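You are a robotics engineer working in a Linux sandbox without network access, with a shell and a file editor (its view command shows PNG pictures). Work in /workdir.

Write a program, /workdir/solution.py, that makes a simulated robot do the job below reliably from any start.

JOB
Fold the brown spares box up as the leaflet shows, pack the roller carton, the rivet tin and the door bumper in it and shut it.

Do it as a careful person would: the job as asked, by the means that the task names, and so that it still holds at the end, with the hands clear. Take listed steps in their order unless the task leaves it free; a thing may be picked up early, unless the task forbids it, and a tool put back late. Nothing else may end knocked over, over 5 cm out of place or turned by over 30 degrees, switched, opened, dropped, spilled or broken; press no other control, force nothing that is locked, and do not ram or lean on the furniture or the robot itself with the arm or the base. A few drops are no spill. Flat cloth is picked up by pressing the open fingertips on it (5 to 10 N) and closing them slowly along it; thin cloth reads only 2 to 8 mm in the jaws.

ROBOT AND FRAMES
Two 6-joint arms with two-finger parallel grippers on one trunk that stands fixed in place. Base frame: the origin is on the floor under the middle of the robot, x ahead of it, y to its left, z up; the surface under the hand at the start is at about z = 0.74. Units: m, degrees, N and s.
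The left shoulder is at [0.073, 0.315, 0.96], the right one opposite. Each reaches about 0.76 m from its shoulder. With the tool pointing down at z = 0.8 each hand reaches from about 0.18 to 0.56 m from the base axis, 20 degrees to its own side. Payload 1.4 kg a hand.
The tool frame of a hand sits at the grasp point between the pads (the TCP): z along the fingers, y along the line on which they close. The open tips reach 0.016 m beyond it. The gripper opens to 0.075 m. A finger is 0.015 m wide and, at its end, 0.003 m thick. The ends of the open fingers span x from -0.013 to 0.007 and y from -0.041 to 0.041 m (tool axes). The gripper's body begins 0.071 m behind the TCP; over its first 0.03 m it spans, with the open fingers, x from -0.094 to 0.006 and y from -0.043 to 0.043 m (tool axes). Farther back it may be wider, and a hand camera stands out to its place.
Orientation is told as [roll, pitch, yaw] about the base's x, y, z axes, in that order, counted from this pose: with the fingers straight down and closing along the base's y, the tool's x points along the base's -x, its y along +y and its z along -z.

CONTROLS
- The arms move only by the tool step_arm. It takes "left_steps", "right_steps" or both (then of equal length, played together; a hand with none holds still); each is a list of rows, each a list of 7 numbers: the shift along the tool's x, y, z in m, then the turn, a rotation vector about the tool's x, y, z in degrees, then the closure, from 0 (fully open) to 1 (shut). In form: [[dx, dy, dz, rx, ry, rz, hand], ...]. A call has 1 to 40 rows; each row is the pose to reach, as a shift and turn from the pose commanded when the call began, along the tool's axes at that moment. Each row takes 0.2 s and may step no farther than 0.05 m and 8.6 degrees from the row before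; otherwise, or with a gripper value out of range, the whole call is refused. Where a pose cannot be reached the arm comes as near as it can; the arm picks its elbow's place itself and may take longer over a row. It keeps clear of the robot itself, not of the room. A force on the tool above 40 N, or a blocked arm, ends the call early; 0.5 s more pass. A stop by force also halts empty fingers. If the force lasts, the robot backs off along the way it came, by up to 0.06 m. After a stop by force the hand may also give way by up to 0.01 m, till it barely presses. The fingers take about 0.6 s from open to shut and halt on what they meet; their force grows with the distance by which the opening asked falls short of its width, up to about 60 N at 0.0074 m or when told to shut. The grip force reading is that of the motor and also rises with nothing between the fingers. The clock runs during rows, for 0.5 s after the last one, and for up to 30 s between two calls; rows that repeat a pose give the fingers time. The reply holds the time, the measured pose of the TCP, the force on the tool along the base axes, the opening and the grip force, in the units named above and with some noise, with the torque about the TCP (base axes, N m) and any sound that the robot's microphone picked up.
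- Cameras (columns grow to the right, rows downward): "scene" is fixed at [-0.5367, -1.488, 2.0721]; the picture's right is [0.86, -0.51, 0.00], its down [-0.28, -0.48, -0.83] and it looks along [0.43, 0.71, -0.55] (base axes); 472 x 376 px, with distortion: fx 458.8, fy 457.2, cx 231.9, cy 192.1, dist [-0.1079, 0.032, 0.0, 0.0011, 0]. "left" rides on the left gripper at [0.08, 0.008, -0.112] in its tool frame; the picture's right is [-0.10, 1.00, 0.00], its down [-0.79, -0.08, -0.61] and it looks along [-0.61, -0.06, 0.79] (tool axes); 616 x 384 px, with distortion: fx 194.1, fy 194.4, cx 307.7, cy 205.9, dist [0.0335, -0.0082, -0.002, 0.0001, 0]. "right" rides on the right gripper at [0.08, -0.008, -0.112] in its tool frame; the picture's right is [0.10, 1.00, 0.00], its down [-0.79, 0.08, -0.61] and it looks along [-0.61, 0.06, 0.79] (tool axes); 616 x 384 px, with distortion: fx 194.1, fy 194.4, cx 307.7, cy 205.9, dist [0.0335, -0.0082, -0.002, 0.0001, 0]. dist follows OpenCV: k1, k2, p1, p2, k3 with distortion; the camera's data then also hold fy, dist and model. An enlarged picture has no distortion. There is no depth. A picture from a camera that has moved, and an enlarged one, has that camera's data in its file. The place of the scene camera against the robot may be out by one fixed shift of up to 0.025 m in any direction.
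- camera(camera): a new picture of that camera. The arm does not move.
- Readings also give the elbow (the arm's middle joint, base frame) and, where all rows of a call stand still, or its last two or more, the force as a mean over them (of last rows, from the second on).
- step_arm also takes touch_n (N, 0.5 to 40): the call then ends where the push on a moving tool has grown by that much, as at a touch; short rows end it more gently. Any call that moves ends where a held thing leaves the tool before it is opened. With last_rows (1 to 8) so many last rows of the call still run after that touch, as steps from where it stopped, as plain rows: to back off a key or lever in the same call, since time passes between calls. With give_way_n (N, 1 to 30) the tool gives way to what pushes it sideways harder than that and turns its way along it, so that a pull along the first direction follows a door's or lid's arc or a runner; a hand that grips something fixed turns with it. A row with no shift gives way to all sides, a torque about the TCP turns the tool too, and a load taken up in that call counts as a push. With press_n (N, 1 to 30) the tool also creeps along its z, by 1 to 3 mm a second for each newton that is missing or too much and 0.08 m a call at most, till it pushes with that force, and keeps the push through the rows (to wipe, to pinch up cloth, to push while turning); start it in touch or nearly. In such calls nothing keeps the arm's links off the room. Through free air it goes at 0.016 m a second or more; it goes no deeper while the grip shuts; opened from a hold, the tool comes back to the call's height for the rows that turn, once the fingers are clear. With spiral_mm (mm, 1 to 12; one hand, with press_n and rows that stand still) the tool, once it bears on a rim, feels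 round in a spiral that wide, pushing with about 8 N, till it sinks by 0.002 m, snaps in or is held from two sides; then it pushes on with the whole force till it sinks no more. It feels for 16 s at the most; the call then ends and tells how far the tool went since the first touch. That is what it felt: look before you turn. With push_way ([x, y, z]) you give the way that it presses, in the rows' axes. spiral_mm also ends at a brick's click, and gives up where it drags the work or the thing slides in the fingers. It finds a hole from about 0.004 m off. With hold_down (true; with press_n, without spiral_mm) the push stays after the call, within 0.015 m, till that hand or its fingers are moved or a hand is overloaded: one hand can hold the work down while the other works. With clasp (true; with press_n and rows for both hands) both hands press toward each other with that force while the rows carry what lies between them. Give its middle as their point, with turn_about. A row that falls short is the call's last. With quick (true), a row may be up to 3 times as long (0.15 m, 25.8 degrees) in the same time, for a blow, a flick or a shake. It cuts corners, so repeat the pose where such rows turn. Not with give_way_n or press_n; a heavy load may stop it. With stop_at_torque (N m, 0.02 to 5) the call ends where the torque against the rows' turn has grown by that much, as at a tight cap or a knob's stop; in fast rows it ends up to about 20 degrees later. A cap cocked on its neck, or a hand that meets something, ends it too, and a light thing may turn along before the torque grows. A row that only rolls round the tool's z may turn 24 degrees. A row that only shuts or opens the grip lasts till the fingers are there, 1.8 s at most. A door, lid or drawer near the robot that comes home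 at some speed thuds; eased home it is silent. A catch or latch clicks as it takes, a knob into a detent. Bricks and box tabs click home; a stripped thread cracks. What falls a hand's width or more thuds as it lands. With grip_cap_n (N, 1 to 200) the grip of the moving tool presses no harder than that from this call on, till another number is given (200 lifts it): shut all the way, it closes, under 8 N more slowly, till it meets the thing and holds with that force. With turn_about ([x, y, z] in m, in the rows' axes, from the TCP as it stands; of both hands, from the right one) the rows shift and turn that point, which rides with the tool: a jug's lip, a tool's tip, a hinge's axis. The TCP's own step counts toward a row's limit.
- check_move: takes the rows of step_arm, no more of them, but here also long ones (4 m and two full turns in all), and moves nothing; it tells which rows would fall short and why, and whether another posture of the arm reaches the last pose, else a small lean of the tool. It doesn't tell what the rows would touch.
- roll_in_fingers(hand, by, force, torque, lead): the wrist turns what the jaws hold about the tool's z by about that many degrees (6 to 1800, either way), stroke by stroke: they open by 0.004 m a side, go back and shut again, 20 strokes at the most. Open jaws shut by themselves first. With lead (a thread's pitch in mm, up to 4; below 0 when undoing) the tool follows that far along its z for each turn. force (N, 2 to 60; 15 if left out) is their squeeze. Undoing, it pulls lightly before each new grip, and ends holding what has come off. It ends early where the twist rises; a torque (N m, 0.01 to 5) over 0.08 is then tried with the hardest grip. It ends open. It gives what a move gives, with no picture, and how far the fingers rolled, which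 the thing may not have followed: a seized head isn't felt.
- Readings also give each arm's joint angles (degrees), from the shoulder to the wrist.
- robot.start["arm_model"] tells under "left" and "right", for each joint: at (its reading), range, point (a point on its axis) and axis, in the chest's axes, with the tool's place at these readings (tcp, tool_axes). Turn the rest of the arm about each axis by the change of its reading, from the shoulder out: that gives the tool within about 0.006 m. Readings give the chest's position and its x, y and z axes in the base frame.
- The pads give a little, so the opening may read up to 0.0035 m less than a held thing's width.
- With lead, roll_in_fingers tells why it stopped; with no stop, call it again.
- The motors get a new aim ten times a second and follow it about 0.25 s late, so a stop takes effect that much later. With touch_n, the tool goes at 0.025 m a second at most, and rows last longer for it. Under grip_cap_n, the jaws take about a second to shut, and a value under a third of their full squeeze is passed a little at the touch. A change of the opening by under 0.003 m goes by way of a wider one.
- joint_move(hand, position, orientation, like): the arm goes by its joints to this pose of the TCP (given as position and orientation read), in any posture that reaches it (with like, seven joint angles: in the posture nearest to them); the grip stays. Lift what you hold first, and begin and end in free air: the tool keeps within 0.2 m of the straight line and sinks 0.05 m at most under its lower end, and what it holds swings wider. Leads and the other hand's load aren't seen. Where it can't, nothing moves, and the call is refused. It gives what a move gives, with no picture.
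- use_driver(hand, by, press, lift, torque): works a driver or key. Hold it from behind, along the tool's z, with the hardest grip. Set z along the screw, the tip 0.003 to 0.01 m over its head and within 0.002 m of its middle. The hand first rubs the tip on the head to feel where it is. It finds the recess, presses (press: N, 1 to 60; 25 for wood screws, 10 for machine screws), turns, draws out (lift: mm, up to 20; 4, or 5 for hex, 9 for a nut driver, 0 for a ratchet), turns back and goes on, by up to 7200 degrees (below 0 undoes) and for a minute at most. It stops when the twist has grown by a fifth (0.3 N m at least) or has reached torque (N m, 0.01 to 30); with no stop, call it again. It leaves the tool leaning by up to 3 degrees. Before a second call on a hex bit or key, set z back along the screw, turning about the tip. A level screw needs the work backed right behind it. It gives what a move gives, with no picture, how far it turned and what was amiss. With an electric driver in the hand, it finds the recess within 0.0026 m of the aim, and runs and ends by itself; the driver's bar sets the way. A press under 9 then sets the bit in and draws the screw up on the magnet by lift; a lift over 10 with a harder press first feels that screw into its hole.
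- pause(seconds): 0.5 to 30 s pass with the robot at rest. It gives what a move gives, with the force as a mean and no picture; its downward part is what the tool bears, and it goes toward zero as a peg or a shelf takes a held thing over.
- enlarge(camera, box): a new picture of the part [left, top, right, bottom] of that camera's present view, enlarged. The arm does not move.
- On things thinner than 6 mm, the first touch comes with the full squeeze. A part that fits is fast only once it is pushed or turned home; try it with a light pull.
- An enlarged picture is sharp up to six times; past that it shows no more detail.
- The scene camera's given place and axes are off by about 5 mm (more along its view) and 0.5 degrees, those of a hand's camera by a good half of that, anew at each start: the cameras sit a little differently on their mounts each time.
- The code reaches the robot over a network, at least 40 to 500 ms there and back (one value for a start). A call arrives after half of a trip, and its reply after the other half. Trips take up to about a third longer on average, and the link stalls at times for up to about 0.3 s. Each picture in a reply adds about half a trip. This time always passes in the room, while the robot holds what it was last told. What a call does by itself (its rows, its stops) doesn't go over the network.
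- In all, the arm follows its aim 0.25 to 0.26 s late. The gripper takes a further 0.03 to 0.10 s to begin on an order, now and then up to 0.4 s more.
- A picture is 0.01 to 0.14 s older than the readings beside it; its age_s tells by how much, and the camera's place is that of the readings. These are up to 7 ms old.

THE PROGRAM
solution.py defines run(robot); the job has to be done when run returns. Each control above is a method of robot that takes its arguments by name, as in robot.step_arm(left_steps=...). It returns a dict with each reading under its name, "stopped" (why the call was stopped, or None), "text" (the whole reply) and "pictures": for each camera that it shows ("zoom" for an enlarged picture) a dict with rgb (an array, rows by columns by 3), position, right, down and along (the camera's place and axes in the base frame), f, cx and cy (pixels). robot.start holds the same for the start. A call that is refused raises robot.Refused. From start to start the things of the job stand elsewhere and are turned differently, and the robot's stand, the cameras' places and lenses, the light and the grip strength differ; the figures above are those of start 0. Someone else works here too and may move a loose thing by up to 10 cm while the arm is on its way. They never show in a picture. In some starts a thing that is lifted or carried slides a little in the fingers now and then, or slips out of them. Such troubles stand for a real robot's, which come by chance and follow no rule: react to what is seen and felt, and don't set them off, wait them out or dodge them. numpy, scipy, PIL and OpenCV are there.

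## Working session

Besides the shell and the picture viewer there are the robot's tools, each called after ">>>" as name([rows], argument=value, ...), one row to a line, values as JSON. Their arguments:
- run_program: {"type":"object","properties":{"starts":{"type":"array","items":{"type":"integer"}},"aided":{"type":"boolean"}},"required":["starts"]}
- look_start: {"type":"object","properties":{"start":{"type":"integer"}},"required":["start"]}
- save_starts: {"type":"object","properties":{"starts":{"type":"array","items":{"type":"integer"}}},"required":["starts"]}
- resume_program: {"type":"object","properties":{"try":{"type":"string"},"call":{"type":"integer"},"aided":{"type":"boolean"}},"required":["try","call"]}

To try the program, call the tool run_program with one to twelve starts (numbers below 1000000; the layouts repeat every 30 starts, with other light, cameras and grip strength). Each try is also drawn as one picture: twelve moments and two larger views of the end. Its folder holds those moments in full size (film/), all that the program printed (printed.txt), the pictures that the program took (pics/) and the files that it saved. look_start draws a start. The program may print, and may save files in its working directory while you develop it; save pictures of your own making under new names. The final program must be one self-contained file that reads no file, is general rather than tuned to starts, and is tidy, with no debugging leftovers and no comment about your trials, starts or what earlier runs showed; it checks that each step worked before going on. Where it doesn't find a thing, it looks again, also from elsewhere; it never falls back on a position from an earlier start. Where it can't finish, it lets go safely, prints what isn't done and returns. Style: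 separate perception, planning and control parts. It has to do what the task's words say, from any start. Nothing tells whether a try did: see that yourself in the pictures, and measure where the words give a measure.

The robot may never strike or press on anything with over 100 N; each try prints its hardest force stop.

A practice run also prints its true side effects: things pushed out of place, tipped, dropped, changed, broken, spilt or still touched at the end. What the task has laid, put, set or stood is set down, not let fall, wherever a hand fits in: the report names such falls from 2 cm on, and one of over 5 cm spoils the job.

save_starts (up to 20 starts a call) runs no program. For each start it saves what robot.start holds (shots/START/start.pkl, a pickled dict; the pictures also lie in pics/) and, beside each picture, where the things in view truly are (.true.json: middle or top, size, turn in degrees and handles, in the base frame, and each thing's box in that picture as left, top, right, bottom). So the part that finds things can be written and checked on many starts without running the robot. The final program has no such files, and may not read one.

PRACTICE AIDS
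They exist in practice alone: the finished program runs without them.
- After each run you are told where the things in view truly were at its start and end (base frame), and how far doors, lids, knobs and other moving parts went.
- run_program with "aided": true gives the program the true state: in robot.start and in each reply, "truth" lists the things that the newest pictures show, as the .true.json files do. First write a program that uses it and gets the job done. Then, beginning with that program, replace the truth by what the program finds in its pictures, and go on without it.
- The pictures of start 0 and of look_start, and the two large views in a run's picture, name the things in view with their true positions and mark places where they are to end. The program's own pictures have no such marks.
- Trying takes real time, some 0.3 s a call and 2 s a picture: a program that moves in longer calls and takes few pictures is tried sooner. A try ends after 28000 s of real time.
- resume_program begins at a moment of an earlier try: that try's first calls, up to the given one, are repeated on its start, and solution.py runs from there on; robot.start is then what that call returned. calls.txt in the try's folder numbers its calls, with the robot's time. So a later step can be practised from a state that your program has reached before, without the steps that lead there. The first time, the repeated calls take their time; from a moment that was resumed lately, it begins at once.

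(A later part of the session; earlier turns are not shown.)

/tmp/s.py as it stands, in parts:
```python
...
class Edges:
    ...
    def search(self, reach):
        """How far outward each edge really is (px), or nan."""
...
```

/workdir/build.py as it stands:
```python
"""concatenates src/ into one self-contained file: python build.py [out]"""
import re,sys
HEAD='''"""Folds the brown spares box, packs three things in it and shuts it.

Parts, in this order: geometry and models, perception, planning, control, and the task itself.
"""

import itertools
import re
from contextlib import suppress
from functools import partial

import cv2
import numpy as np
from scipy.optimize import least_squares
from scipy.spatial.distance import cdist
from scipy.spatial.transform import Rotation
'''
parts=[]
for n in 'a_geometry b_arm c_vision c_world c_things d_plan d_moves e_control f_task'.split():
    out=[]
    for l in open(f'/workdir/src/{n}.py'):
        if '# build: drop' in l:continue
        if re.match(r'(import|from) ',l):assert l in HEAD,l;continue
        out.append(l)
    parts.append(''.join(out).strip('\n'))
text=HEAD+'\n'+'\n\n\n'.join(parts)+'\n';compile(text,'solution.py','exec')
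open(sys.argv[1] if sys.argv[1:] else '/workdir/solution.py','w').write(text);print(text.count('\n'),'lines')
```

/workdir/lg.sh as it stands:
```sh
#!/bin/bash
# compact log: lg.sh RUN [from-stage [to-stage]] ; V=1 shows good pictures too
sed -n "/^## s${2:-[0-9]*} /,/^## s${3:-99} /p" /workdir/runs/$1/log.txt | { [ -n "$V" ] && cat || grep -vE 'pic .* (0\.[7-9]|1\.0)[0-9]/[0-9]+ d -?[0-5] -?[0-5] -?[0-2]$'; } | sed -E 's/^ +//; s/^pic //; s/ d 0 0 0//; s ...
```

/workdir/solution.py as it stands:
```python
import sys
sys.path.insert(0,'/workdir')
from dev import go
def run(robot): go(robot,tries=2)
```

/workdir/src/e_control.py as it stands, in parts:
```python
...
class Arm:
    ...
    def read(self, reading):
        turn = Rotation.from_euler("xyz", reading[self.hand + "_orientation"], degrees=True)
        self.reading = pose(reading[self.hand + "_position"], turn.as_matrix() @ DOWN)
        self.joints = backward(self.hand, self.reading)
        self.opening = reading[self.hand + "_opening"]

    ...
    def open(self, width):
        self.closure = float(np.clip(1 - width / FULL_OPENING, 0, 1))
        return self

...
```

```bash
cd /workdir && cat > t_pinch.py <<'EOF'
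import glob,re,sys
for d in sorted(sum([glob.glob(f'runs/{r}_*') for r in sys.argv[2:]],[])):
    L=open(d+'/log.txt').read();T=[l for l in open(d+'/trace.txt')];X=open(d+'/texts.txt').read()
    for m in re.finditer(r'# lifting the edge of the (\S+) (\d+)',L):
        if not re.match(sys.argv[1],m[1]):continue
        col={'inner':2,'flap':5,'side+':6,'wing+':9,'side-':10,'wing-':13}[m[1]]
        rows=[l for l in T if int(l.split()[0])>int(m[2])]
        k=next(i for i,l in enumerate(rows) if re.match(r'\d+ [lr] \S+ \S+ (2[6-9]|3\d) op (6[5-9]|7\d) ln \S+ \| box',l))
        ang=[int(l.split('|')[-1].split()[col]) for l in rows[k:k+4]]
        if ang[2]<20 or d.endswith('t20'):print(d[5:8],d[14:],m[1],rows[k].split('box')[1].split()[0],*[' '.join(l.split('|')[0].split()[2:7])+f' a{a};' for l,a in zip(rows[k:k+3],ang)],re.search(rf'--- {rows[k+1].split()[0]} .*?{"right" if " r " in rows[k] else "left"}_wrist_force: (.*?)\n',X,re.S)[1])
EOF
python t_pinch.py . 072 073 075;  grep -h -A12 "# sliding" runs/07[35]_*/log.txt | grep -o "fit True box [0-9]* -*[0-9]* -*[0-9]*" | awk '{printf "%s,%s ", $4,$5}' | cut -c1-700
```

```text
072 1 side+ 366 118 -30 31 op 75 a0; 114 -27 2 op 66 a0; 102 -27 10 op 38 a7; [5.8, 3.7, 18.9]
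072 1 wing+ 372 110 -217 31 op 68 a0; 106 -216 1 op 58 a1; 98 -215 9 op 39 a10; [4.1, 1.8, 17.4]
072 18 side+ 368 113 -27 33 op 75 a0; 114 -27 4 op 67 a0; 118 -26 14 op 44 a7; [-0.2, 2.2, -1.6]
072 18 wing+ 374 110 -218 32 op 68 a0; 105 -219 2 op 58 a0; 89 -219 9 op 30 a0; [0.4, -0.2, -1.5]
072 23 wing+ 350 108 -218 31 op 68 a0; 106 -216 3 op 57 a0; 106 -217 12 op 44 a10; [3.8, 2.1, 19.2]
072 27 wing+ 359 107 -220 31 op 68 a0; 105 -218 3 op 58 a0; 100 -218 11 op 31 a10; [4.5, 1.1, 17.0]
072 3 side- 389 -118 31 32 op 74 a0; -112 30 6 op 60 a1; 388 -20 -1 err 1 a1; [0.2, -0.3, 0.8]
072 3 wing+ 374 108 -217 30 op 68 a0; 106 -214 2 op 57 a0; 100 -214 11 op 41 a10; [1.9, -0.3, 19.7]
072 3 wing- 374 -106 -220 30 op 68 a0; -107 -218 1 op 67 a0; -86 -219 8 op 26 a0; [-7.2, 1.0, 21.0]
072 5 wing+ 373 109 -217 31 op 68 a0; 105 -217 2 op 58 a0; 101 -216 11 op 39 a10; [1.2, 0.3, 17.3]
072 5 wing+ 372 106 -217 31 op 68 a10; 105 -216 2 op 57 a10; 117 -215 20 op 35 a15; [-0.8, -0.1, 18.5]
073 1 wing+ 372 110 -217 31 op 68 a0; 106 -216 1 op 59 a1; 81 -215 3 op 0 a10; [6.8, 3.5, 19.1]
073 12 wing- 374 -105 -220 30 op 68 a0; -100 -218 3 op 57 a0; -83 -220 8 op 22 a0; [-3.3, 1.2, 20.7]
073 13 wing+ 374 107 -217 30 op 68 a0; 105 -215 2 op 58 a0; 103 -214 11 op 42 a10; [4.9, 2.0, 17.3]
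073 13 wing- 373 -104 -217 34 op 68 a0; -105 -218 1 op 66 a0; -85 -218 8 op 27 a0; [-7.9, 0.4, 22.0]
073 15 wing+ 370 107 -218 31 op 68 a0; 105 -217 4 op 57 a1; 95 -217 11 op 35 a10; [3.2, 1.0, 17.9]
073 15 wing- 371 -106 -217 30 op 68 a0; -105 -219 2 op 65 a0; -84 -220 8 op 22 a0; [-9.6, 0.1, 23.8]
073 18 wing+ 374 108 -219 30 op 68 a0; 105 -219 3 op 58 a0; 104 -219 12 op 41 a10; [2.4, 1.4, -0.7]
073 6 wing+ 376 108 -217 31 op 68 a0; 105 -216 3 op 58 a0; 102 -216 11 op 40 a11; [5.0, 2.1, 19.8]
073 7 wing+ 375 108 -216 31 op 68 a0; 106 -217 2 op 60 a0; 114 -214 20 op 43 a11; [5.4, 3.2, 19.0]
073 7 wing+ 374 109 -218 33 op 68 a11; 104 -215 2 op 57 a11; 111 -214 19 op 35 a16; [1.5, -0.1, 18.4]
073 8 wing+ 375 108 -216 30 op 68 a0; 106 -214 5 op 57 a0; 90 -215 10 op 28 a0; [0.5, 0.0, 18.9]
075 10 wing- 380 -105 -221 34 op 68 a0; -101 -221 2 op 57 a0; -84 -220 7 op 20 a3; [-4.2, -0.1, 22.3]
075 10 wing- 377 -107 -219 32 op 68 a3; -105 -219 3 op 65 a3; 377 73 -1 err 0 a3; [-0.6, 0.8, 0.9]
075 10 wing- 377 -108 -220 31 op 68 a3; -105 -219 3 op 65 a3; 376 73 -1 err 0 a3; [-0.5, 0.3, 0.0]
075 15 wing+ 370 108 -218 30 op 68 a0; 105 -217 4 op 58 a0; 97 -217 11 op 39 a9; [3.1, 0.7, 19.4]
075 16 inner 377 0 161 30 op 69 a0; 0 155 2 op 60 a0; -4 161 30 op 52 a6; [1.5, -0.5, 21.2]
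075 17 wing- 369 -104 -217 32 op 68 a0; -104 -218 2 op 63 a0; -79 -219 6 op 12 a0; [-8.2, 0.3, 21.7]
075 17 wing- 368 -104 -218 34 op 68 a0; -101 -219 0 op 63 a0; -81 -219 7 op 20 a0; [-9.4, 0.7, 21.1]
075 17 wing- 367 -105 -217 32 op 68 a0; -101 -220 1 op 60 a0; -82 -220 7 op 20 a0; [-7.9, 0.0, 21.7]
075 20 inner 375 0 161 30 op 69 a0; 0 156 1 op 58 a0; -3 153 19 op 52 a22; [0.8, 0.5, 20.5]
075 20 side+ 375 116 -29 30 op 75 a0; 114 -28 4 op 67 a0; 115 -28 16 op 53 a10; [0.0, 0.0, 19.4]
075 20 side- 393 -113 31 29 op 75 a0; -109 31 0 op 65 a0; -110 32 14 op 56 a29; [-5.2, 0.4, 20.5]
075 20 wing+ 375 109 -217 31 op 68 a0; 107 -220 3 op 58 a0; 103 -219 12 op 39 a10; [1.5, 0.5, 19.6]
075 20 wing- 385 -104 -217 33 op 69 a0; -99 -219 1 op 58 a1; -101 -219 14 op 49 a32; [-5.9, 1.4, 21.8]
075 20 flap 385 3 -294 31 op 68 a0; 4 -288 2 op 57 a0; 2 -287 14 op 47 a31; [-1.0, -1.3, 22.1]
075 21 wing+ 375 109 -218 32 op 68 a0; 106 -219 3 op 58 a0; 90 -218 10 op 29 a0; [5.1, 1.7, 18.5]
075 22 wing+ 382 111 -216 31 op 68 a0; 105 -212 0 op 58 a0; 99 -209 8 op 41 a9; [5.9, 3.6, 18.2]
075 26 side+ 348 115 -30 29 op 75 a0; 113 -29 4 op 66 a0; 108 -31 12 op 49 a8; [4.5, 2.4, 19.5]
075 26 wing+ 346 108 -218 31 op 68 a0; 106 -217 3 op 57 a0; 99 -217 12 op 38 a9; [4.5, 2.0, 18.2]
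075 29 side+ 353 113 -32 30 op 75 a0; 113 -29 5 op 65 a0; 112 -31 15 op 50 a8; [5.4, 2.6, 19.0]
075 29 side- 377 -115 30 32 op 75 a0; -116 30 2 op 75 a0; 377 -33 -2 err 0 a0; [-0.2, 1.2, 6.4]
075 29 side- 377 -116 31 31 op 75 a0; -115 27 3 op 75 a0; 377 -33 -2 err 0 a0; [0.2, -1.4, 3.4]
075 29 side- 377 -118 26 31 op 75 a0; -118 26 3 op 75 a0; 377 -33 -2 err 0 a0; [0.5, -1.9, 5.5]
075 29 side- 377 -119 29 32 op 75 a0; -118 26 3 op 75 a0; 377 -33 -2 err 0 a0; [-2.4, 1.6, 5.8]
075 29 side- 377 -117 30 30 op 75 a0; -117 28 3 op 75 a0; 377 -33 -2 err 0 a0; [-0.2, 0.5, 6.1]
075 6 wing- 386 -106 -218 33 op 68 a0; -102 -218 2 op 56 a1; -87 -219 9 op 26 a0; [-4.6, -0.1, 22.1]
375,-11 365,-14 365,-11 390,-12 389,-12 368,-13 368,-13 373,68 372,80 371,78 382,83 381,83 374,-35 364,-22 364,-20 386,-22 385,-22 366,-23 365,-23 371,61 373,70 373,70 382,73 381,72 358,-16 358,-13 384,-11 382,-11 361,-13 360,-13 356,69 355,80 350,81 374,83 371,83 367,-16 362,-18 362,-16 388,-19 385,-18 369,-19 369,-18 374,60 374,72 372,73 383,77 382,78 370,-5 365,-17 365,-15 388,-20 385,-20 368,-21 368,-21 369,55 370,71 369,71 380,74 379,74 380,-6 367,-21 367,-18 387,-20 386,-20 369,-21 369,-21 372,57 374,71 372,72 385,74 385,75 369,-13 366,-19 366,-16 391,-19 388,-19 368,-21 368,-22 371,59 373,72 374,72 382,74 382,74 378,-18 368,-28 368,-25 389,-26 388,-26 369,-26 369,-26 373,52 376,64 369
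```

```bash
cd /workdir && sed -n '109,160p' src/c_things.py; grep -hE "^ +(roller|rivet|door)" runs/07[35]_*/log.txt | awk '{for(i=1;i<=NF;i++)if($i=="err"){if($(i+1)^2+$(i+2)^2>400)print}}' | head; grep -hE "^ +(roller|rivet|door).*\*" runs/07[35]_*/log.txt | wc -l;  grep -hE "^ +(roller|rivet|door)" runs/07[35]_*/log.txt | wc -l; ./lg.sh 075_start2 14 17;  ./lg.sh 075_start20 16 17
```

```text
class Sighting:
    """Where a thing's shape fits a patch of its colour, and how well."""

    def __init__(self, world, canvas, thing, patch, unknown):
        evidence = np.where(patch, 1, np.where(unknown, 0, -1)).astype(np.float32)
        middle = canvas.on_level(np.argwhere(patch).mean(0)[::-1], TABLE_Z + 0.7 * min(thing.size))
        ground = world.ground(middle)

        def frame(x):
            return pose([*x[:2], ground], rot(Z * x[2]))

        def fit(size, yaw):
            score, x = climb(lambda x: canvas.total(evidence, [thing.corners(frame(x), size)]),
                             [*middle[:2], yaw], (6 * MM, 6 * MM, 16), 3)
            return score * (1 if size is thing.rests[0] else 0.86), frame(x), size

        fits = [fit(size, yaw) for size in thing.rests for yaw in range(0, 180, 180 if thing.is_round else 60)]
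        _, self.frame, self.size = max(fits, key=lambda result: result[0])
        cover = canvas.cover([thing.corners(self.frame, self.size)]) > 0
        self.area = (cover & patch).sum()
        self.overlap = self.area / (cover & ~unknown | patch).sum()
        inside = canvas.view.shows(apply(canvas.back, thing.corners(self.frame, self.size))).mean()
        self.shown = inside * self.area / max(cover.sum(), 1)

    @property
    def merit(self):
        return (self.overlap * self.shown) ** 4 * self.area ** 0.5


def sightings(world, canvas, thing):
    """The places on the table at which this view plainly shows the thing."""
    walls = canvas.cover([apply(world.box @ frame, PANEL_CORNERS[name])
                          for name, frame in fold(world.angles).items() if raised(name, frame)])
    unknown = ~canvas.open | (walls > 0)
    contours = []
    for mask in thing.coloured(canvas):
        mask = (mask & canvas.open).astype(np.uint8)
        for tidying in (cv2.MORPH_CLOSE, cv2.MORPH_OPEN):
            mask = cv2.morphologyEx(mask, tidying, np.ones((5, 5), np.uint8))
        contours += cv2.findContours(mask, cv2.RETR_EXTERNAL, cv2.CHAIN_APPROX_NONE)[0]
    for contour in contours:
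        middle = canvas.on_level(contour[:, 0].mean(0), TABLE_Z + 0.7 * min(thing.size))
        if cv2.contourArea(contour) < 25 or not world.room.on_table(middle, 0):
            continue
        patch = cv2.drawContours(np.zeros_like(mask), [contour], 0, 1, cv2.FILLED) > 0
        usual = canvas.cover([thing.corners(pose([*middle[:2], TABLE_Z]), thing.rests[0])]).sum()
        if 0.35 * usual < patch.sum() < 2 * usual:
            sighting = Sighting(world, canvas, thing, patch, unknown)
            if sighting.overlap > 0.68 and sighting.shown > 0.55:
                yield sighting
   rivet tin 504 259 ov 0.90 sh 0.90 err 17 -14 0 z 0.75
   rivet tin 503 257 ov 0.88 sh 0.89 err 16 -16 0 z 0.75
   door bumper 696 2 ov 0.77 sh 0.63 err 175 503 -21 z 0.75
   door bumper 434 -494 ov 0.86 sh 0.87 err 14 18 6 z 0.75
   door bumper 435 -489 ov 0.82 sh 0.82 err 15 23 -10 z 0.75
   door bumper 404 -400 ov 0.85 sh 0.86 err -23 -3 8 z 0.75
   door bumper 404 -401 ov 0.82 sh 0.86 err -23 -4 0 z 0.75
   door bumper 512 -445 ov 0.87 sh 0.93 err -20 -9 -3 z 0.75
   door bumper 513 -443 ov 0.82 sh 0.88 err -19 -7 -7 z 0.75
   roller carton 424 273 ov 0.81 sh 0.81 err -14 16 11 z 0.751
3
488
## s14 call 345;# packing carton 345 t806;carton 571 227 ov 0.81 sh 0.81 err 3 -1 1;carton 571 226 ov 0.84 sh 0.84 err 3 -2 1;!! packing carton: a move was cut short (stopped in row 8 (left hand): held thing left tool; commanded pose is now measured one);box 388 66 -0 err 0 0 -0.1 ;carton 564 226 ov 0.86 sh 0.86 err 1 -2 1;tin 574 154 ov 0.87 sh 0.83 err -3 -3 0;bumper 416 242 ov 0.79 sh 0.88 err 0 -4 -0;# packing carton 363 t844;carton 565 228 ov 0.83 sh 0.84 err 2 0 1;carton 367 81 ov 0.74 sh 0.74 err 10 -3 -0
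s15 call 371;# packing tin 371 t877;tin 576 157 ov 0.84 sh 0.84 err -1 0 0;!! packing tin: a move was cut short (stopped in row 11 (left hand): held thing left tool; commanded pose is now measured one);box 388 66 -0 err 0 0 -0.0 ;tin 543 132 ov 0.78 sh 0.72 err 1 -12 0;bumper 416 243 ov 0.79 sh 0.89 err 0 -3 -0;# packing tin 386 t909;389 l 0.62/34 d -1 -2 -1;tin 540 142 err -2 -2 0;393 l 0.62/85 d 0 2 0;tin 434 88 err 0 -1 0
s16 call 393;# packing bumper 393 t941;bumper 416 244 ov 0.83 sh 0.88 err 0 -2 -0;399 l 0.64/66 d 0 0 -1;bumper 389 34 ov 0.85 sh 0.86 err 1 -2 -0
s17 call 399;
## s16 call 359;# packing bumper 359 t947;361 l 0.00/0;bumper 338 301 ov 0.87 sh 0.88 err 3 -4 1;!! packing bumper: a move was cut short (stopped in row 15 (left hand): held thing left tool; commanded pose is now measured one);box 384 67 -0 err -1 1 0.1 ;bumper 350 221 err 0 -1 1;# packing bumper 374 t982;377 l 0.62/55 d -1 1 -1;bumper 351 222 ov 0.84 sh 0.87 err 1 0 1;381 l 0.62/68 d -2 -2 0;bumper 383 33 ov 0.87 sh 0.89 err 1 0 -0
s17 call 381;
```

```bash
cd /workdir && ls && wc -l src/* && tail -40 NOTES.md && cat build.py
```

```text
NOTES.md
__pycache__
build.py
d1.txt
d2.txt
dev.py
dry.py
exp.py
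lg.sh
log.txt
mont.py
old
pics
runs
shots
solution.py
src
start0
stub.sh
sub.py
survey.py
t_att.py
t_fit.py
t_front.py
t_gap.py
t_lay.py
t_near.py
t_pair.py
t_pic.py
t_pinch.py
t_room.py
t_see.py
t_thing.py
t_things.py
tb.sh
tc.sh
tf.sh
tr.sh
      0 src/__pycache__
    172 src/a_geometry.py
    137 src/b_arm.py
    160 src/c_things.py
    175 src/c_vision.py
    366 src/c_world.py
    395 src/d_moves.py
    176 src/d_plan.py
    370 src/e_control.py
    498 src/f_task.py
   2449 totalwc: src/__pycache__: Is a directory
```

```bash
cd /workdir && cat src/f_task.py
```

```text
from e_control import *  # build: drop
from contextlib import suppress
from functools import partial

# ======================================================================================
# The task: looking around
# ======================================================================================

# Places and attitudes from which the left hand looks; the right one uses their mirror images.
HIGH_LOOKS = [((0.31, 0.33, 1.0), (10, 12, 0)), ((0.34, 0.17, 0.99), (-50, 0, 0))]
FURTHER_LOOKS = [((0.3, 0.13, 0.97), (0, 0, 0)), ((0.42, 0.45, 0.98), (40, 0, 0)),
                 ((0.45, 0.2, 0.98), (0, 0, 0)), ((0.3, 0.25, 0.98), (60, 10, 0))]
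LOW_LOOKS = [((0.33, 0.1, 0.93), (0, 0, 0)), ((0.36, 0.07, 0.86), (-90, 0, 15)),
             ((0.42, 0.02, 0.85), (-130, 0, 15)), ((0.33, -0.03, 0.83), (-20, -20, 20)),
             ((0.28, 0.07, 0.81), (-60, 5, 0))]


class Scout:
    """Takes the pictures that keep the world up to date."""

    def __init__(self, rig):
        self.rig, self.world = rig, rig.world

    def _views_from(self, looks, hands=HANDS):
        """Pictures from those of the looks for which there is room."""
        def job(hand, place, liked):
            side = np.sign(ARM_BASE[hand][1])
            there = inverse(self.world.box) @ pose(np.multiply(place, [1, side, 1]))
            return Job(hand, lambda turn: [[Step(there @ pose(rotation=turn), FULL_OPENING)]],
                       attitudes(np.multiply(liked, [side, 1, side])))

        for look in looks:
            with suppress(Trouble):
                self.rig.get_ready(*(job(hand, *look) for hand in hands))
                yield from [self.rig.view(hand) for hand in hands]

    def _lid_is_to_the_left(self):
        """All moves are laid out for a box with its lid to the right."""
        for view in itertools.chain(map(self.rig.view, HANDS), self._views_from(HIGH_LOOKS + FURTHER_LOOKS)):
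            fit, blank = find_blank(view, view.told)
            if fit > 0.5:
                return blank[1, 1] < 0
        raise Trouble("the flat box is not in sight")

    def get_bearings(self):
        """Find the cameras' mounts, the blank, the table, the arms' errors and the things."""
        world, rig = self.world, self.rig
        if self._lid_is_to_the_left():
            rig.use_mirror()
        views = [rig.view(hand) for hand in HANDS]
        told = {view.hand: inverse(rig.arms[view.hand].reading) @ view.told for view in views}
        views += self._views_from(HIGH_LOOKS)
        for hand in HANDS:
            mounts = [find_mount(view, told[hand]) for view in views if view.hand == hand]
            world.mount[hand] = max(mounts, key=lambda mount: mount[1])[0]
        if not fit_blank(world, views):
            views += self._views_from(FURTHER_LOOKS)
            if not fit_blank(world, views):
                raise Trouble("the flat box is not in sight")
        for hand in HANDS:
            world.cast[hand] = colour_cast(world, [view for view in views if view.hand == hand])
        for view in views:
            view.rgb /= world.cast[view.hand]
        world.room = Room(world, views)
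        self._note_things(views, world.things)
        for hand in HANDS:
            for view in self._views_from(LOW_LOOKS, [hand]):
                world.observe(view)
        world.room = Room(world, views)
        self.survey()

    def _note_things(self, views, things):
        """Take each thing's place from its best sighting. Gives those that were not seen."""
        canvases, unseen = [self.world.canvas(view) for view in views], []
        for thing in things:
            seen = [sighting for canvas in canvases for sighting in sightings(self.world, canvas, thing)]
            if seen:
                best = max(seen, key=lambda sighting: sighting.merit)
                thing.frame, thing.size = best.frame, best.size
                self.rig.robot.sighted(thing, best)  # build: drop
            else:
                unseen.append(thing)
        return unseen

    def survey(self, *creases):
        """Look for the box and all things from above."""
        views = list(self._views_from(HIGH_LOOKS))
        if not fit_box(self.world, views[::-1], creases, spread=0.07):
            raise Trouble("the box cannot be made out")
        unseen = self._note_things(views, [thing for thing in self.world.things if not thing.packed])
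        for look in FURTHER_LOOKS:
            unseen = unseen and self._note_things(list(self._views_from([look])), unseen)
        for thing in unseen:
            thing.frame = None

    def inspect(self, *creases):
        """See where the box lies and how these creases stand. Surprises are checked from above."""
        expected = self.world.angles
        found = fit_box(self.world, [self.rig.view(hand) for hand in HANDS], creases)
        if not found or any(abs(self.world.angles[crease] - expected[crease]) > 14 for crease in creases):
            self.survey(*creases)

    def aim(self, *hands):
        """Just before a touch: see exactly how the box lies against these hands."""
        self.world.loosen_box(2 * MM, 0.7)
        shares = [self.world.observe(self.rig.view(hand)) for hand in hands]
        if max([share for share in shares if share is not None], default=1) < 0.45:
            raise Trouble("the box is not as it was")

    def aim_at(self, hand, thing):
        """Just before a grasp: see exactly where the thing lies."""
        view = self.rig.view(hand)
        self.world.observe(view)
        if self._note_things([view], [thing]):
            raise Trouble(f"the {thing.name} is not where it was")


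# ======================================================================================
# The task: moving and packing things
# ======================================================================================


class Worker:
    """Tries a piece of work until the pictures show it done."""

    def __init__(self, scout):
        self.scout, self.rig, self.world = scout, scout.rig, scout.world
        self.left, self.right = self.rig.arms.values()

    def insist(self, what, attempt, done, creases=(), tries=4):
        for _ in range(tries):
            if done():
                return
            try:
                self.rig.robot.mark(what)  # build: drop
                attempt()
            except Trouble as trouble:
                print(f"{what}: {trouble}")
                self.rig.let_go()
                self.scout.survey(*creases)
        if not done():
            raise Trouble(f"{what} did not work")

    def workplace(self, station):
        x, y, spare = station
        return pose([min(x, self.world.room.foot - spare), y, TABLE_Z])


# Where the hands reach each part of the box best: its x and y, and the room it needs ahead.
TRAY, NEAR_SIDE = (0.362, -0.02, 0.18), (0.387, -0.02, 0.143)
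LID, NEAR_WING = (0.372, 0.075, 0.18), (0.383, 0.075, 0.14)


class Packer(Worker):

    def make_room(self):
        """Set each thing down near the left hand and out of the way of the folding."""
        workplace = self.workplace(TRAY)

        def aside(thing):
            if thing.frame is None or from_left_arm(thing.frame) > 0.55:
                return False
            return (work_zone_gaps(self.world.box, workplace, thing.balls(thing.frame)).min() > 4 * MM
                    or any(difference(place, thing.frame)[0] < 6 * MM
                           for place in parking_places(self.world, thing, workplace)))

        def set_aside(thing):
            self._move(thing, lambda: [("left", parking_places(self.world, thing, workplace)),
                                       ("right", handover_places(self.world))])

        for thing in self.world.things:
            self.insist(f"moving the {thing.name} aside", partial(set_aside, thing), partial(aside, thing), tries=7)

    def pack(self, thing):
        def ways():
            slots = packing_places(self.world, thing)
            return [("left", slots), ("left", parking_places(self.world, thing, self.world.box)),
                    ("right", slots)]

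        def attempt():
            self._move(thing, ways)
            thing.packed = thing.in_slot(self.world.box)

        self.insist(f"packing the {thing.name}", attempt, lambda: thing.packed, tries=7)

    def _move(self, thing, ways):
        """Take a thing away in the first of the ways (hand, goals) for which there is room."""
        if thing.frame is None:
            raise Trouble("it is not in sight")
        for number, (hand, goals) in enumerate(ways()):
            try:
                move = plan_carry(self.world, hand, thing, goals)
            except Trouble:
                continue
            for _ in range(4):
                self.rig.stand_by(**{hand: move})
                before = move[0][0].within(self.world.box).tool
                self.scout.aim_at(hand, thing)
                move = plan_carry(self.world, hand, thing, ways()[number][1], like=before)
                shift, turn = difference(before, self.world.box @ move[0][0].tool)
                if shift < 12 * MM and turn < 15:
                    return self._carry(hand, thing, move)
        raise Trouble("no hand can take it")

    def _carry(self, hand, thing, move):
        above, take, across, lower, leave = move
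        arm, rig = self.rig.arms[hand], self.rig
        arm.squeeze = 25
        rig.follow(**{hand: above + take}).play(carrying=True)
        if np.abs(thing.size - 1 * MM - arm.opening).min() > 6 * MM:
            raise Trouble("the grip missed")
        try:
            rig.follow(**{hand: across + lower}).play(carrying=True)
        except Trouble:
            if arm.opening > 15 * MM:
                rig.set_down(arm)
            raise
        rig.follow(**{hand: leave}).play()
        self.scout.aim_at(hand, thing)


# ======================================================================================
# The task: folding and shutting the box
# ======================================================================================


class Edge:
    """How an outer panel is folded: pinched up by one hand, then pushed over while the other holds."""

    def __init__(self, hand, station, pinch, push=None, holder=None, enough=None):
        self.hand, self.station, self.enough = hand, station, enough
        self.pinch, self.push, self.holder = pinch, push, holder


# pinch: attitude, angle, place along the crease; push: the same, force, opening; holder: attitude, spot
EDGES = {
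    "inner": Edge("left", TRAY, pinch=((0, -3, 0), 44, 0)),
    "side+": Edge("right", TRAY, pinch=((90, 0, -6), 29, -30), push=((75, -8, -25), 140, 5, 4, 0),
                  holder=((-90, -18, 8), (-55, 35)), enough=73),
    "side-": Edge("left", NEAR_SIDE, pinch=((-90, 0, 10), 30, 30), push=((-87, -6, 30), 140, 15, 4, 60 * MM),
                  holder=((10, -3, -18), (30, -55)), enough=73),
    "wing+": Edge("right", LID, pinch=((90, 0, -5), 32, -16), push=((72, -6, -30), 154, -10, 3.6, 0),
                  holder=((-115, -15, 5), (-50, -165)), enough=84),
    "wing-": Edge("right", NEAR_WING, pinch=((90, 0, -10), 32, -16), push=((88, -6, -34), 154, -25, 4.6, 60 * MM),
                  holder=((0, -5, 12), (20, -145)), enough=84),
    "flap": Edge("right", LID, pinch=((0, -3, 0), 34, 0), push=((0, -5, -42), 118, 0, 4.2, 0),
                 holder=((0, -15, 15), (0, -170)), enough=58),
}
FRONT, BACK = ("front", "top", "inner"), ("back", "lid", "flap")
LOCKED = {"front": 90, "top": 80, "inner": 99, "side+": 88, "side-": 88, "front ear+": 90, "front ear-": 90}


class Folder(Worker):

    def __init__(self, scout, packer):
        super().__init__(scout)
        self.packer, self.pinched = packer, set()

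    def _begin(self, *jobs):
        moves = self.rig.get_ready(*jobs)
        self.scout.aim(*(job.hand for job in jobs))
        return moves

    def _holder(self, worker, liked, spot, weight=18):
        return Job(other_hand(worker), partial(hold, spot, weight), attitudes(liked))

    def bring_box(self, station):
        """Slide the box to where the hands reach it best."""
        goal, drags = self.workplace(station), 0

        def there():
            """Too far from the robot is better than too near. Each drag makes it less fussy."""
            shift, turn = difference(self.world.box, pose(4 * MM * X) @ goal)
            return shift < (10 + 2 * drags) * MM and turn < 4

        def drag():
            nonlocal drags
            drags += 1
            if station is TRAY:
                self.packer.make_room()
            flat = self.world.angles["side+"] < 30
            moves = self._begin(self._holder("right", (-60, -10, 15), (0, 95 if flat else 0), 7),
                                self._holder("left", (40, -10, -10), (0, -195), 7))
            self.rig.follow(left=moves[0][1], right=moves[1][1]).play()
            self.rig.slide(self.world.box, goal)
            for arm in (self.left, self.right):
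                arm.line(arm.tool).lift(0.07)
            self.rig.play()
            self.scout.inspect()

        self.insist("sliding the box", drag, there)

    def pinch_up(self, crease):
        edge = EDGES[crease]
        arm, (liked, top, along) = self.rig.arms[edge.hand], edge.pinch
        forces = itertools.cycle([(14, 20), (16, 18), (12, 17)])

        def attempt():
            self.bring_box(edge.station)
            squeeze, weight = next(forces)
            turns = attitudes(liked, (7, *4 * np.abs(PANELS[crease].axis[:2])))
            (_, catch, lift, leave), = self._begin(Job(edge.hand, partial(pinch, crease, top, along, weight), turns))
            arm.squeeze = squeeze
            self.rig.follow(**{edge.hand: catch}).play()
            self.rig.follow(**{edge.hand: lift}).play()
            held = arm.opening > 40 * MM
            self.rig.follow(**{edge.hand: leave}).play()
            self.world.expect(crease, 11 if held else 5, 4)
            self.scout.inspect(crease)
            if held:
                self.pinched.add(crease)

        def lifted():
            return crease in self.pinched or self.world.angles[crease] > (4.5 if crease == "inner" else 8)

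        self.insist(f"lifting the edge of the {crease}", attempt, lifted, [crease], 6)

    def fold_over(self, crease):
        edge = EDGES[crease]
        arm, holder = self.rig.arms[edge.hand], self.rig.arms[other_hand(edge.hand)]
        liked, top, along, force, opening = edge.push
        turns = attitudes(liked, (0, 0, 8) if opening else (10, 10, 10))

        def attempt():
            self.pinch_up(crease)
            self.bring_box(edge.station)
            pushing_over = partial(push_over, crease, self.world.angles[crease], top, along, force, opening)
            (_, press), (_, meet, over, back) = self._begin(self._holder(edge.hand, *edge.holder),
                                                            Job(edge.hand, pushing_over, turns))
            self.rig.follow(**{holder.hand: press}).play()
            self.rig.follow(**{edge.hand: meet}).push_along(arm, over, 18)
            for seconds in (0.6, 1, 4.5):
                arm.catch_up().wait(round(seconds / ROW))
                self.rig.play()
            self.rig.follow(**{edge.hand: back})
            holder.brace(arm, 18).lift(0.07)
            self.rig.play()
            self.world.expect(crease, rest_angle(top), 3)
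            self.scout.inspect(crease)
            if self.world.angles[crease] < 8:
                self.pinched.discard(crease)

        self.insist(f"folding the {crease}", attempt, lambda: self.world.angles[crease] > edge.enough, [crease])

    def fold_ear(self, side, end):
        crease, hand = ear_name(side, end), HANDS[end < 0]
        top, enough = (135, 70) if end > 0 else (152, 82)

        def attempt():
            self.bring_box(TRAY)
            angles, holder = self.world.angles, self.rig.arms[other_hand(hand)]
            twist = partial(twist_ear, side, end, angles[PANELS[crease].parent], angles[crease], top, 30 * (side < 0))
            (_, press), (_, swing, back) = self._begin(
                self._holder(hand, (10 * end, -10, -15 * end), (0, -165 if end > 0 else 100), 12),
                Job(hand, twist, attitudes((-90 * side * end, 0, 13 * end), (0, 0, 12))))
            self.rig.follow(**{holder.hand: press}).play()
            self.rig.follow(**{hand: swing + back}).play()
            holder.lift(0.07)
            self.rig.play()
            self.world.expect(crease, rest_angle(top), 3)
            self.world.expect(PANELS[crease].parent, 80, 3)
            self.scout.inspect(crease)

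        self.insist(f"folding the {crease}", attempt, lambda: self.world.angles[crease] > enough, [crease])

    def lock_front(self):
        """Raise the front wall and lock the inner wall in its slots."""
        rig, left, right = self.rig, self.left, self.right

        def bearing(side, meanwhile):
            ear, angles = ear_name(side, -1), self.world.angles
            move_for = partial(bear_on_ear, side, angles[PANELS[ear].parent], angles[ear])
            return choose_moves(self.world, Job("right", move_for, (-8, -4, -12, 0, -16, 4, 8)),
                                Job("left", list, [[meanwhile]]))[0]

        def attempt():
            self.bring_box(TRAY)
            floor, front = hold((-10, -35), 16, attitude(0, -12, -22)), roll_front(self.world.angles)
            far, near = bearing(1, front[1][-1:]), bearing(-1, front[2])
            rig.stand_by(right=floor, left=front)
            self.scout.aim(*HANDS)
            rig.follow(right=floor[1]).play()
            rig.follow(left=front[1])
            right.brace(left, 16)
            rig.play()
            left.confirm(12 * MM, "the finger slipped on the wall")
            right.lift(0.07, [0, -0.2, 1])
            rig.follow(right=far[0] + far[1] + far[2] + near[1]).play()
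            rig.follow(left=front[2])
            right.brace(left, 14)
            rig.play()
            rig.follow(right=near[2] + near[3] + [Step(tip_at((-40, -170, 110), attitude(40, -8, -15)))]).play()
            rig.follow(left=front[3]).play()
            for left.squeeze in (30, 30, 35, 35, 40, 25, 20):
                rig.follow(left=front[4]).play()
                clicked = "click" in rig.text
                if clicked:
                    break
            rig.follow(left=front[5]).play()
            if clicked:
                for crease, angle in LOCKED.items():
                    self.world.expect(crease, angle, 3)
            self.scout.inspect(*FRONT)

        def locked():
            angles = self.world.angles
            return angles["front"] > 80 and angles["top"] + angles["inner"] > 155

        self.insist("locking the front wall", attempt, locked, FRONT)

    def raise_back(self):
        def attempt():
            angles = self.world.angles
            low = angles["back"] < 14
            if low:
                self.bring_box(LID)
            floor = hold((0, 5), 13, attitude(0, -10, 33))
            _, up, down = back = lift_by_flap(angles) if low else raise_back(angles)
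            self.rig.stand_by(left=floor, right=back)
            self.scout.aim(*HANDS)
            self.rig.follow(left=floor[1]).play()
            self.right.squeeze = 20
            self.rig.follow(right=up + down)
            self.left.brace(self.right, 13).lift(0.08)
            self.rig.play()
            for crease, angle in zip(BACK, (20, 2, angles["flap"]) if low else (46, 11, angles["flap"])):
                self.world.expect(crease, angle, 3)
            self.scout.inspect("back", "lid")

        self.insist("raising the back wall", attempt, lambda: self.world.angles["back"] > 36, BACK, tries=6)

    def shut(self):
        rig, world = self.rig, self.world

        def lid_down():
            return world.angles["back"] + world.angles["lid"] - 90

        def begin(steps):
            rig.stand_by(**{hand: [steps[hand]] for hand in HANDS})
            self.scout.aim(*HANDS)

        def attempt():
            if lid_down() > 70:
                begin(over_lid())
            else:
                ready, swing = swing_lid(world.angles)
                tuck, leave = tuck_flap(world.angles["flap"])
                begin(ready)
                rig.follow(**swing).play()
                self.right.confirm(14 * MM, "the lid did not come down")
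                rig.follow(**tuck).play()
                self.left.confirm(10 * MM, "the flap did not go behind the front wall")
                rig.follow(**leave)
            down, away = press_lid()
            rig.follow(**down)
            self.left.wait(40)
            rig.play()
            rig.follow(**away).play()
            for crease, angle in zip(BACK, (88, 94, 86)):
                world.expect(crease, angle, 2)
            self.scout.survey("back", "lid")

        self.insist("shutting the lid", attempt, lambda: world.angles["back"] > 78 and lid_down() > 85, BACK)


def stages(rig):
    """The pieces of the job in their order, each with its name."""
    scout = Scout(rig)
    packer = Packer(scout)
    folder = Folder(scout, packer)
    return [
        ("find the box", scout.get_bearings),
        ("clear room for folding", packer.make_room),
        ("lift the front edge", partial(folder.pinch_up, "inner")),
        *[("fold the sides", partial(folder.fold_over, crease)) for crease in ("side+", "side-")],
        *[("fold the ears", partial(folder.fold_ear, side, end)) for end in (-1, 1) for side in (1, -1)],
        ("lock the front wall", folder.lock_front),
        *[("fold the lid's wings and flap", partial(folder.fold_over, crease))
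          for crease in ("wing+", "wing-", "flap")],
        ("raise the back wall", folder.raise_back),
        *[(f"pack the {thing.name}", partial(packer.pack, thing)) for thing in rig.world.things],
        ("shut the box", folder.shut),
    ]


def run(robot):
    rig = Rig(robot, World(things_to_pack()))
    left_to_do = stages(rig)
    try:
        while left_to_do:
            left_to_do[0][1]()
            left_to_do.pop(0)
        print("The box is folded, packed and shut.")
    except Trouble as trouble:
        print(f"Stopped: {trouble}. Not done: {', '.join(dict(left_to_do))}.")
        rig.let_go()
    with suppress(Trouble):
        rig.stand_by()
```

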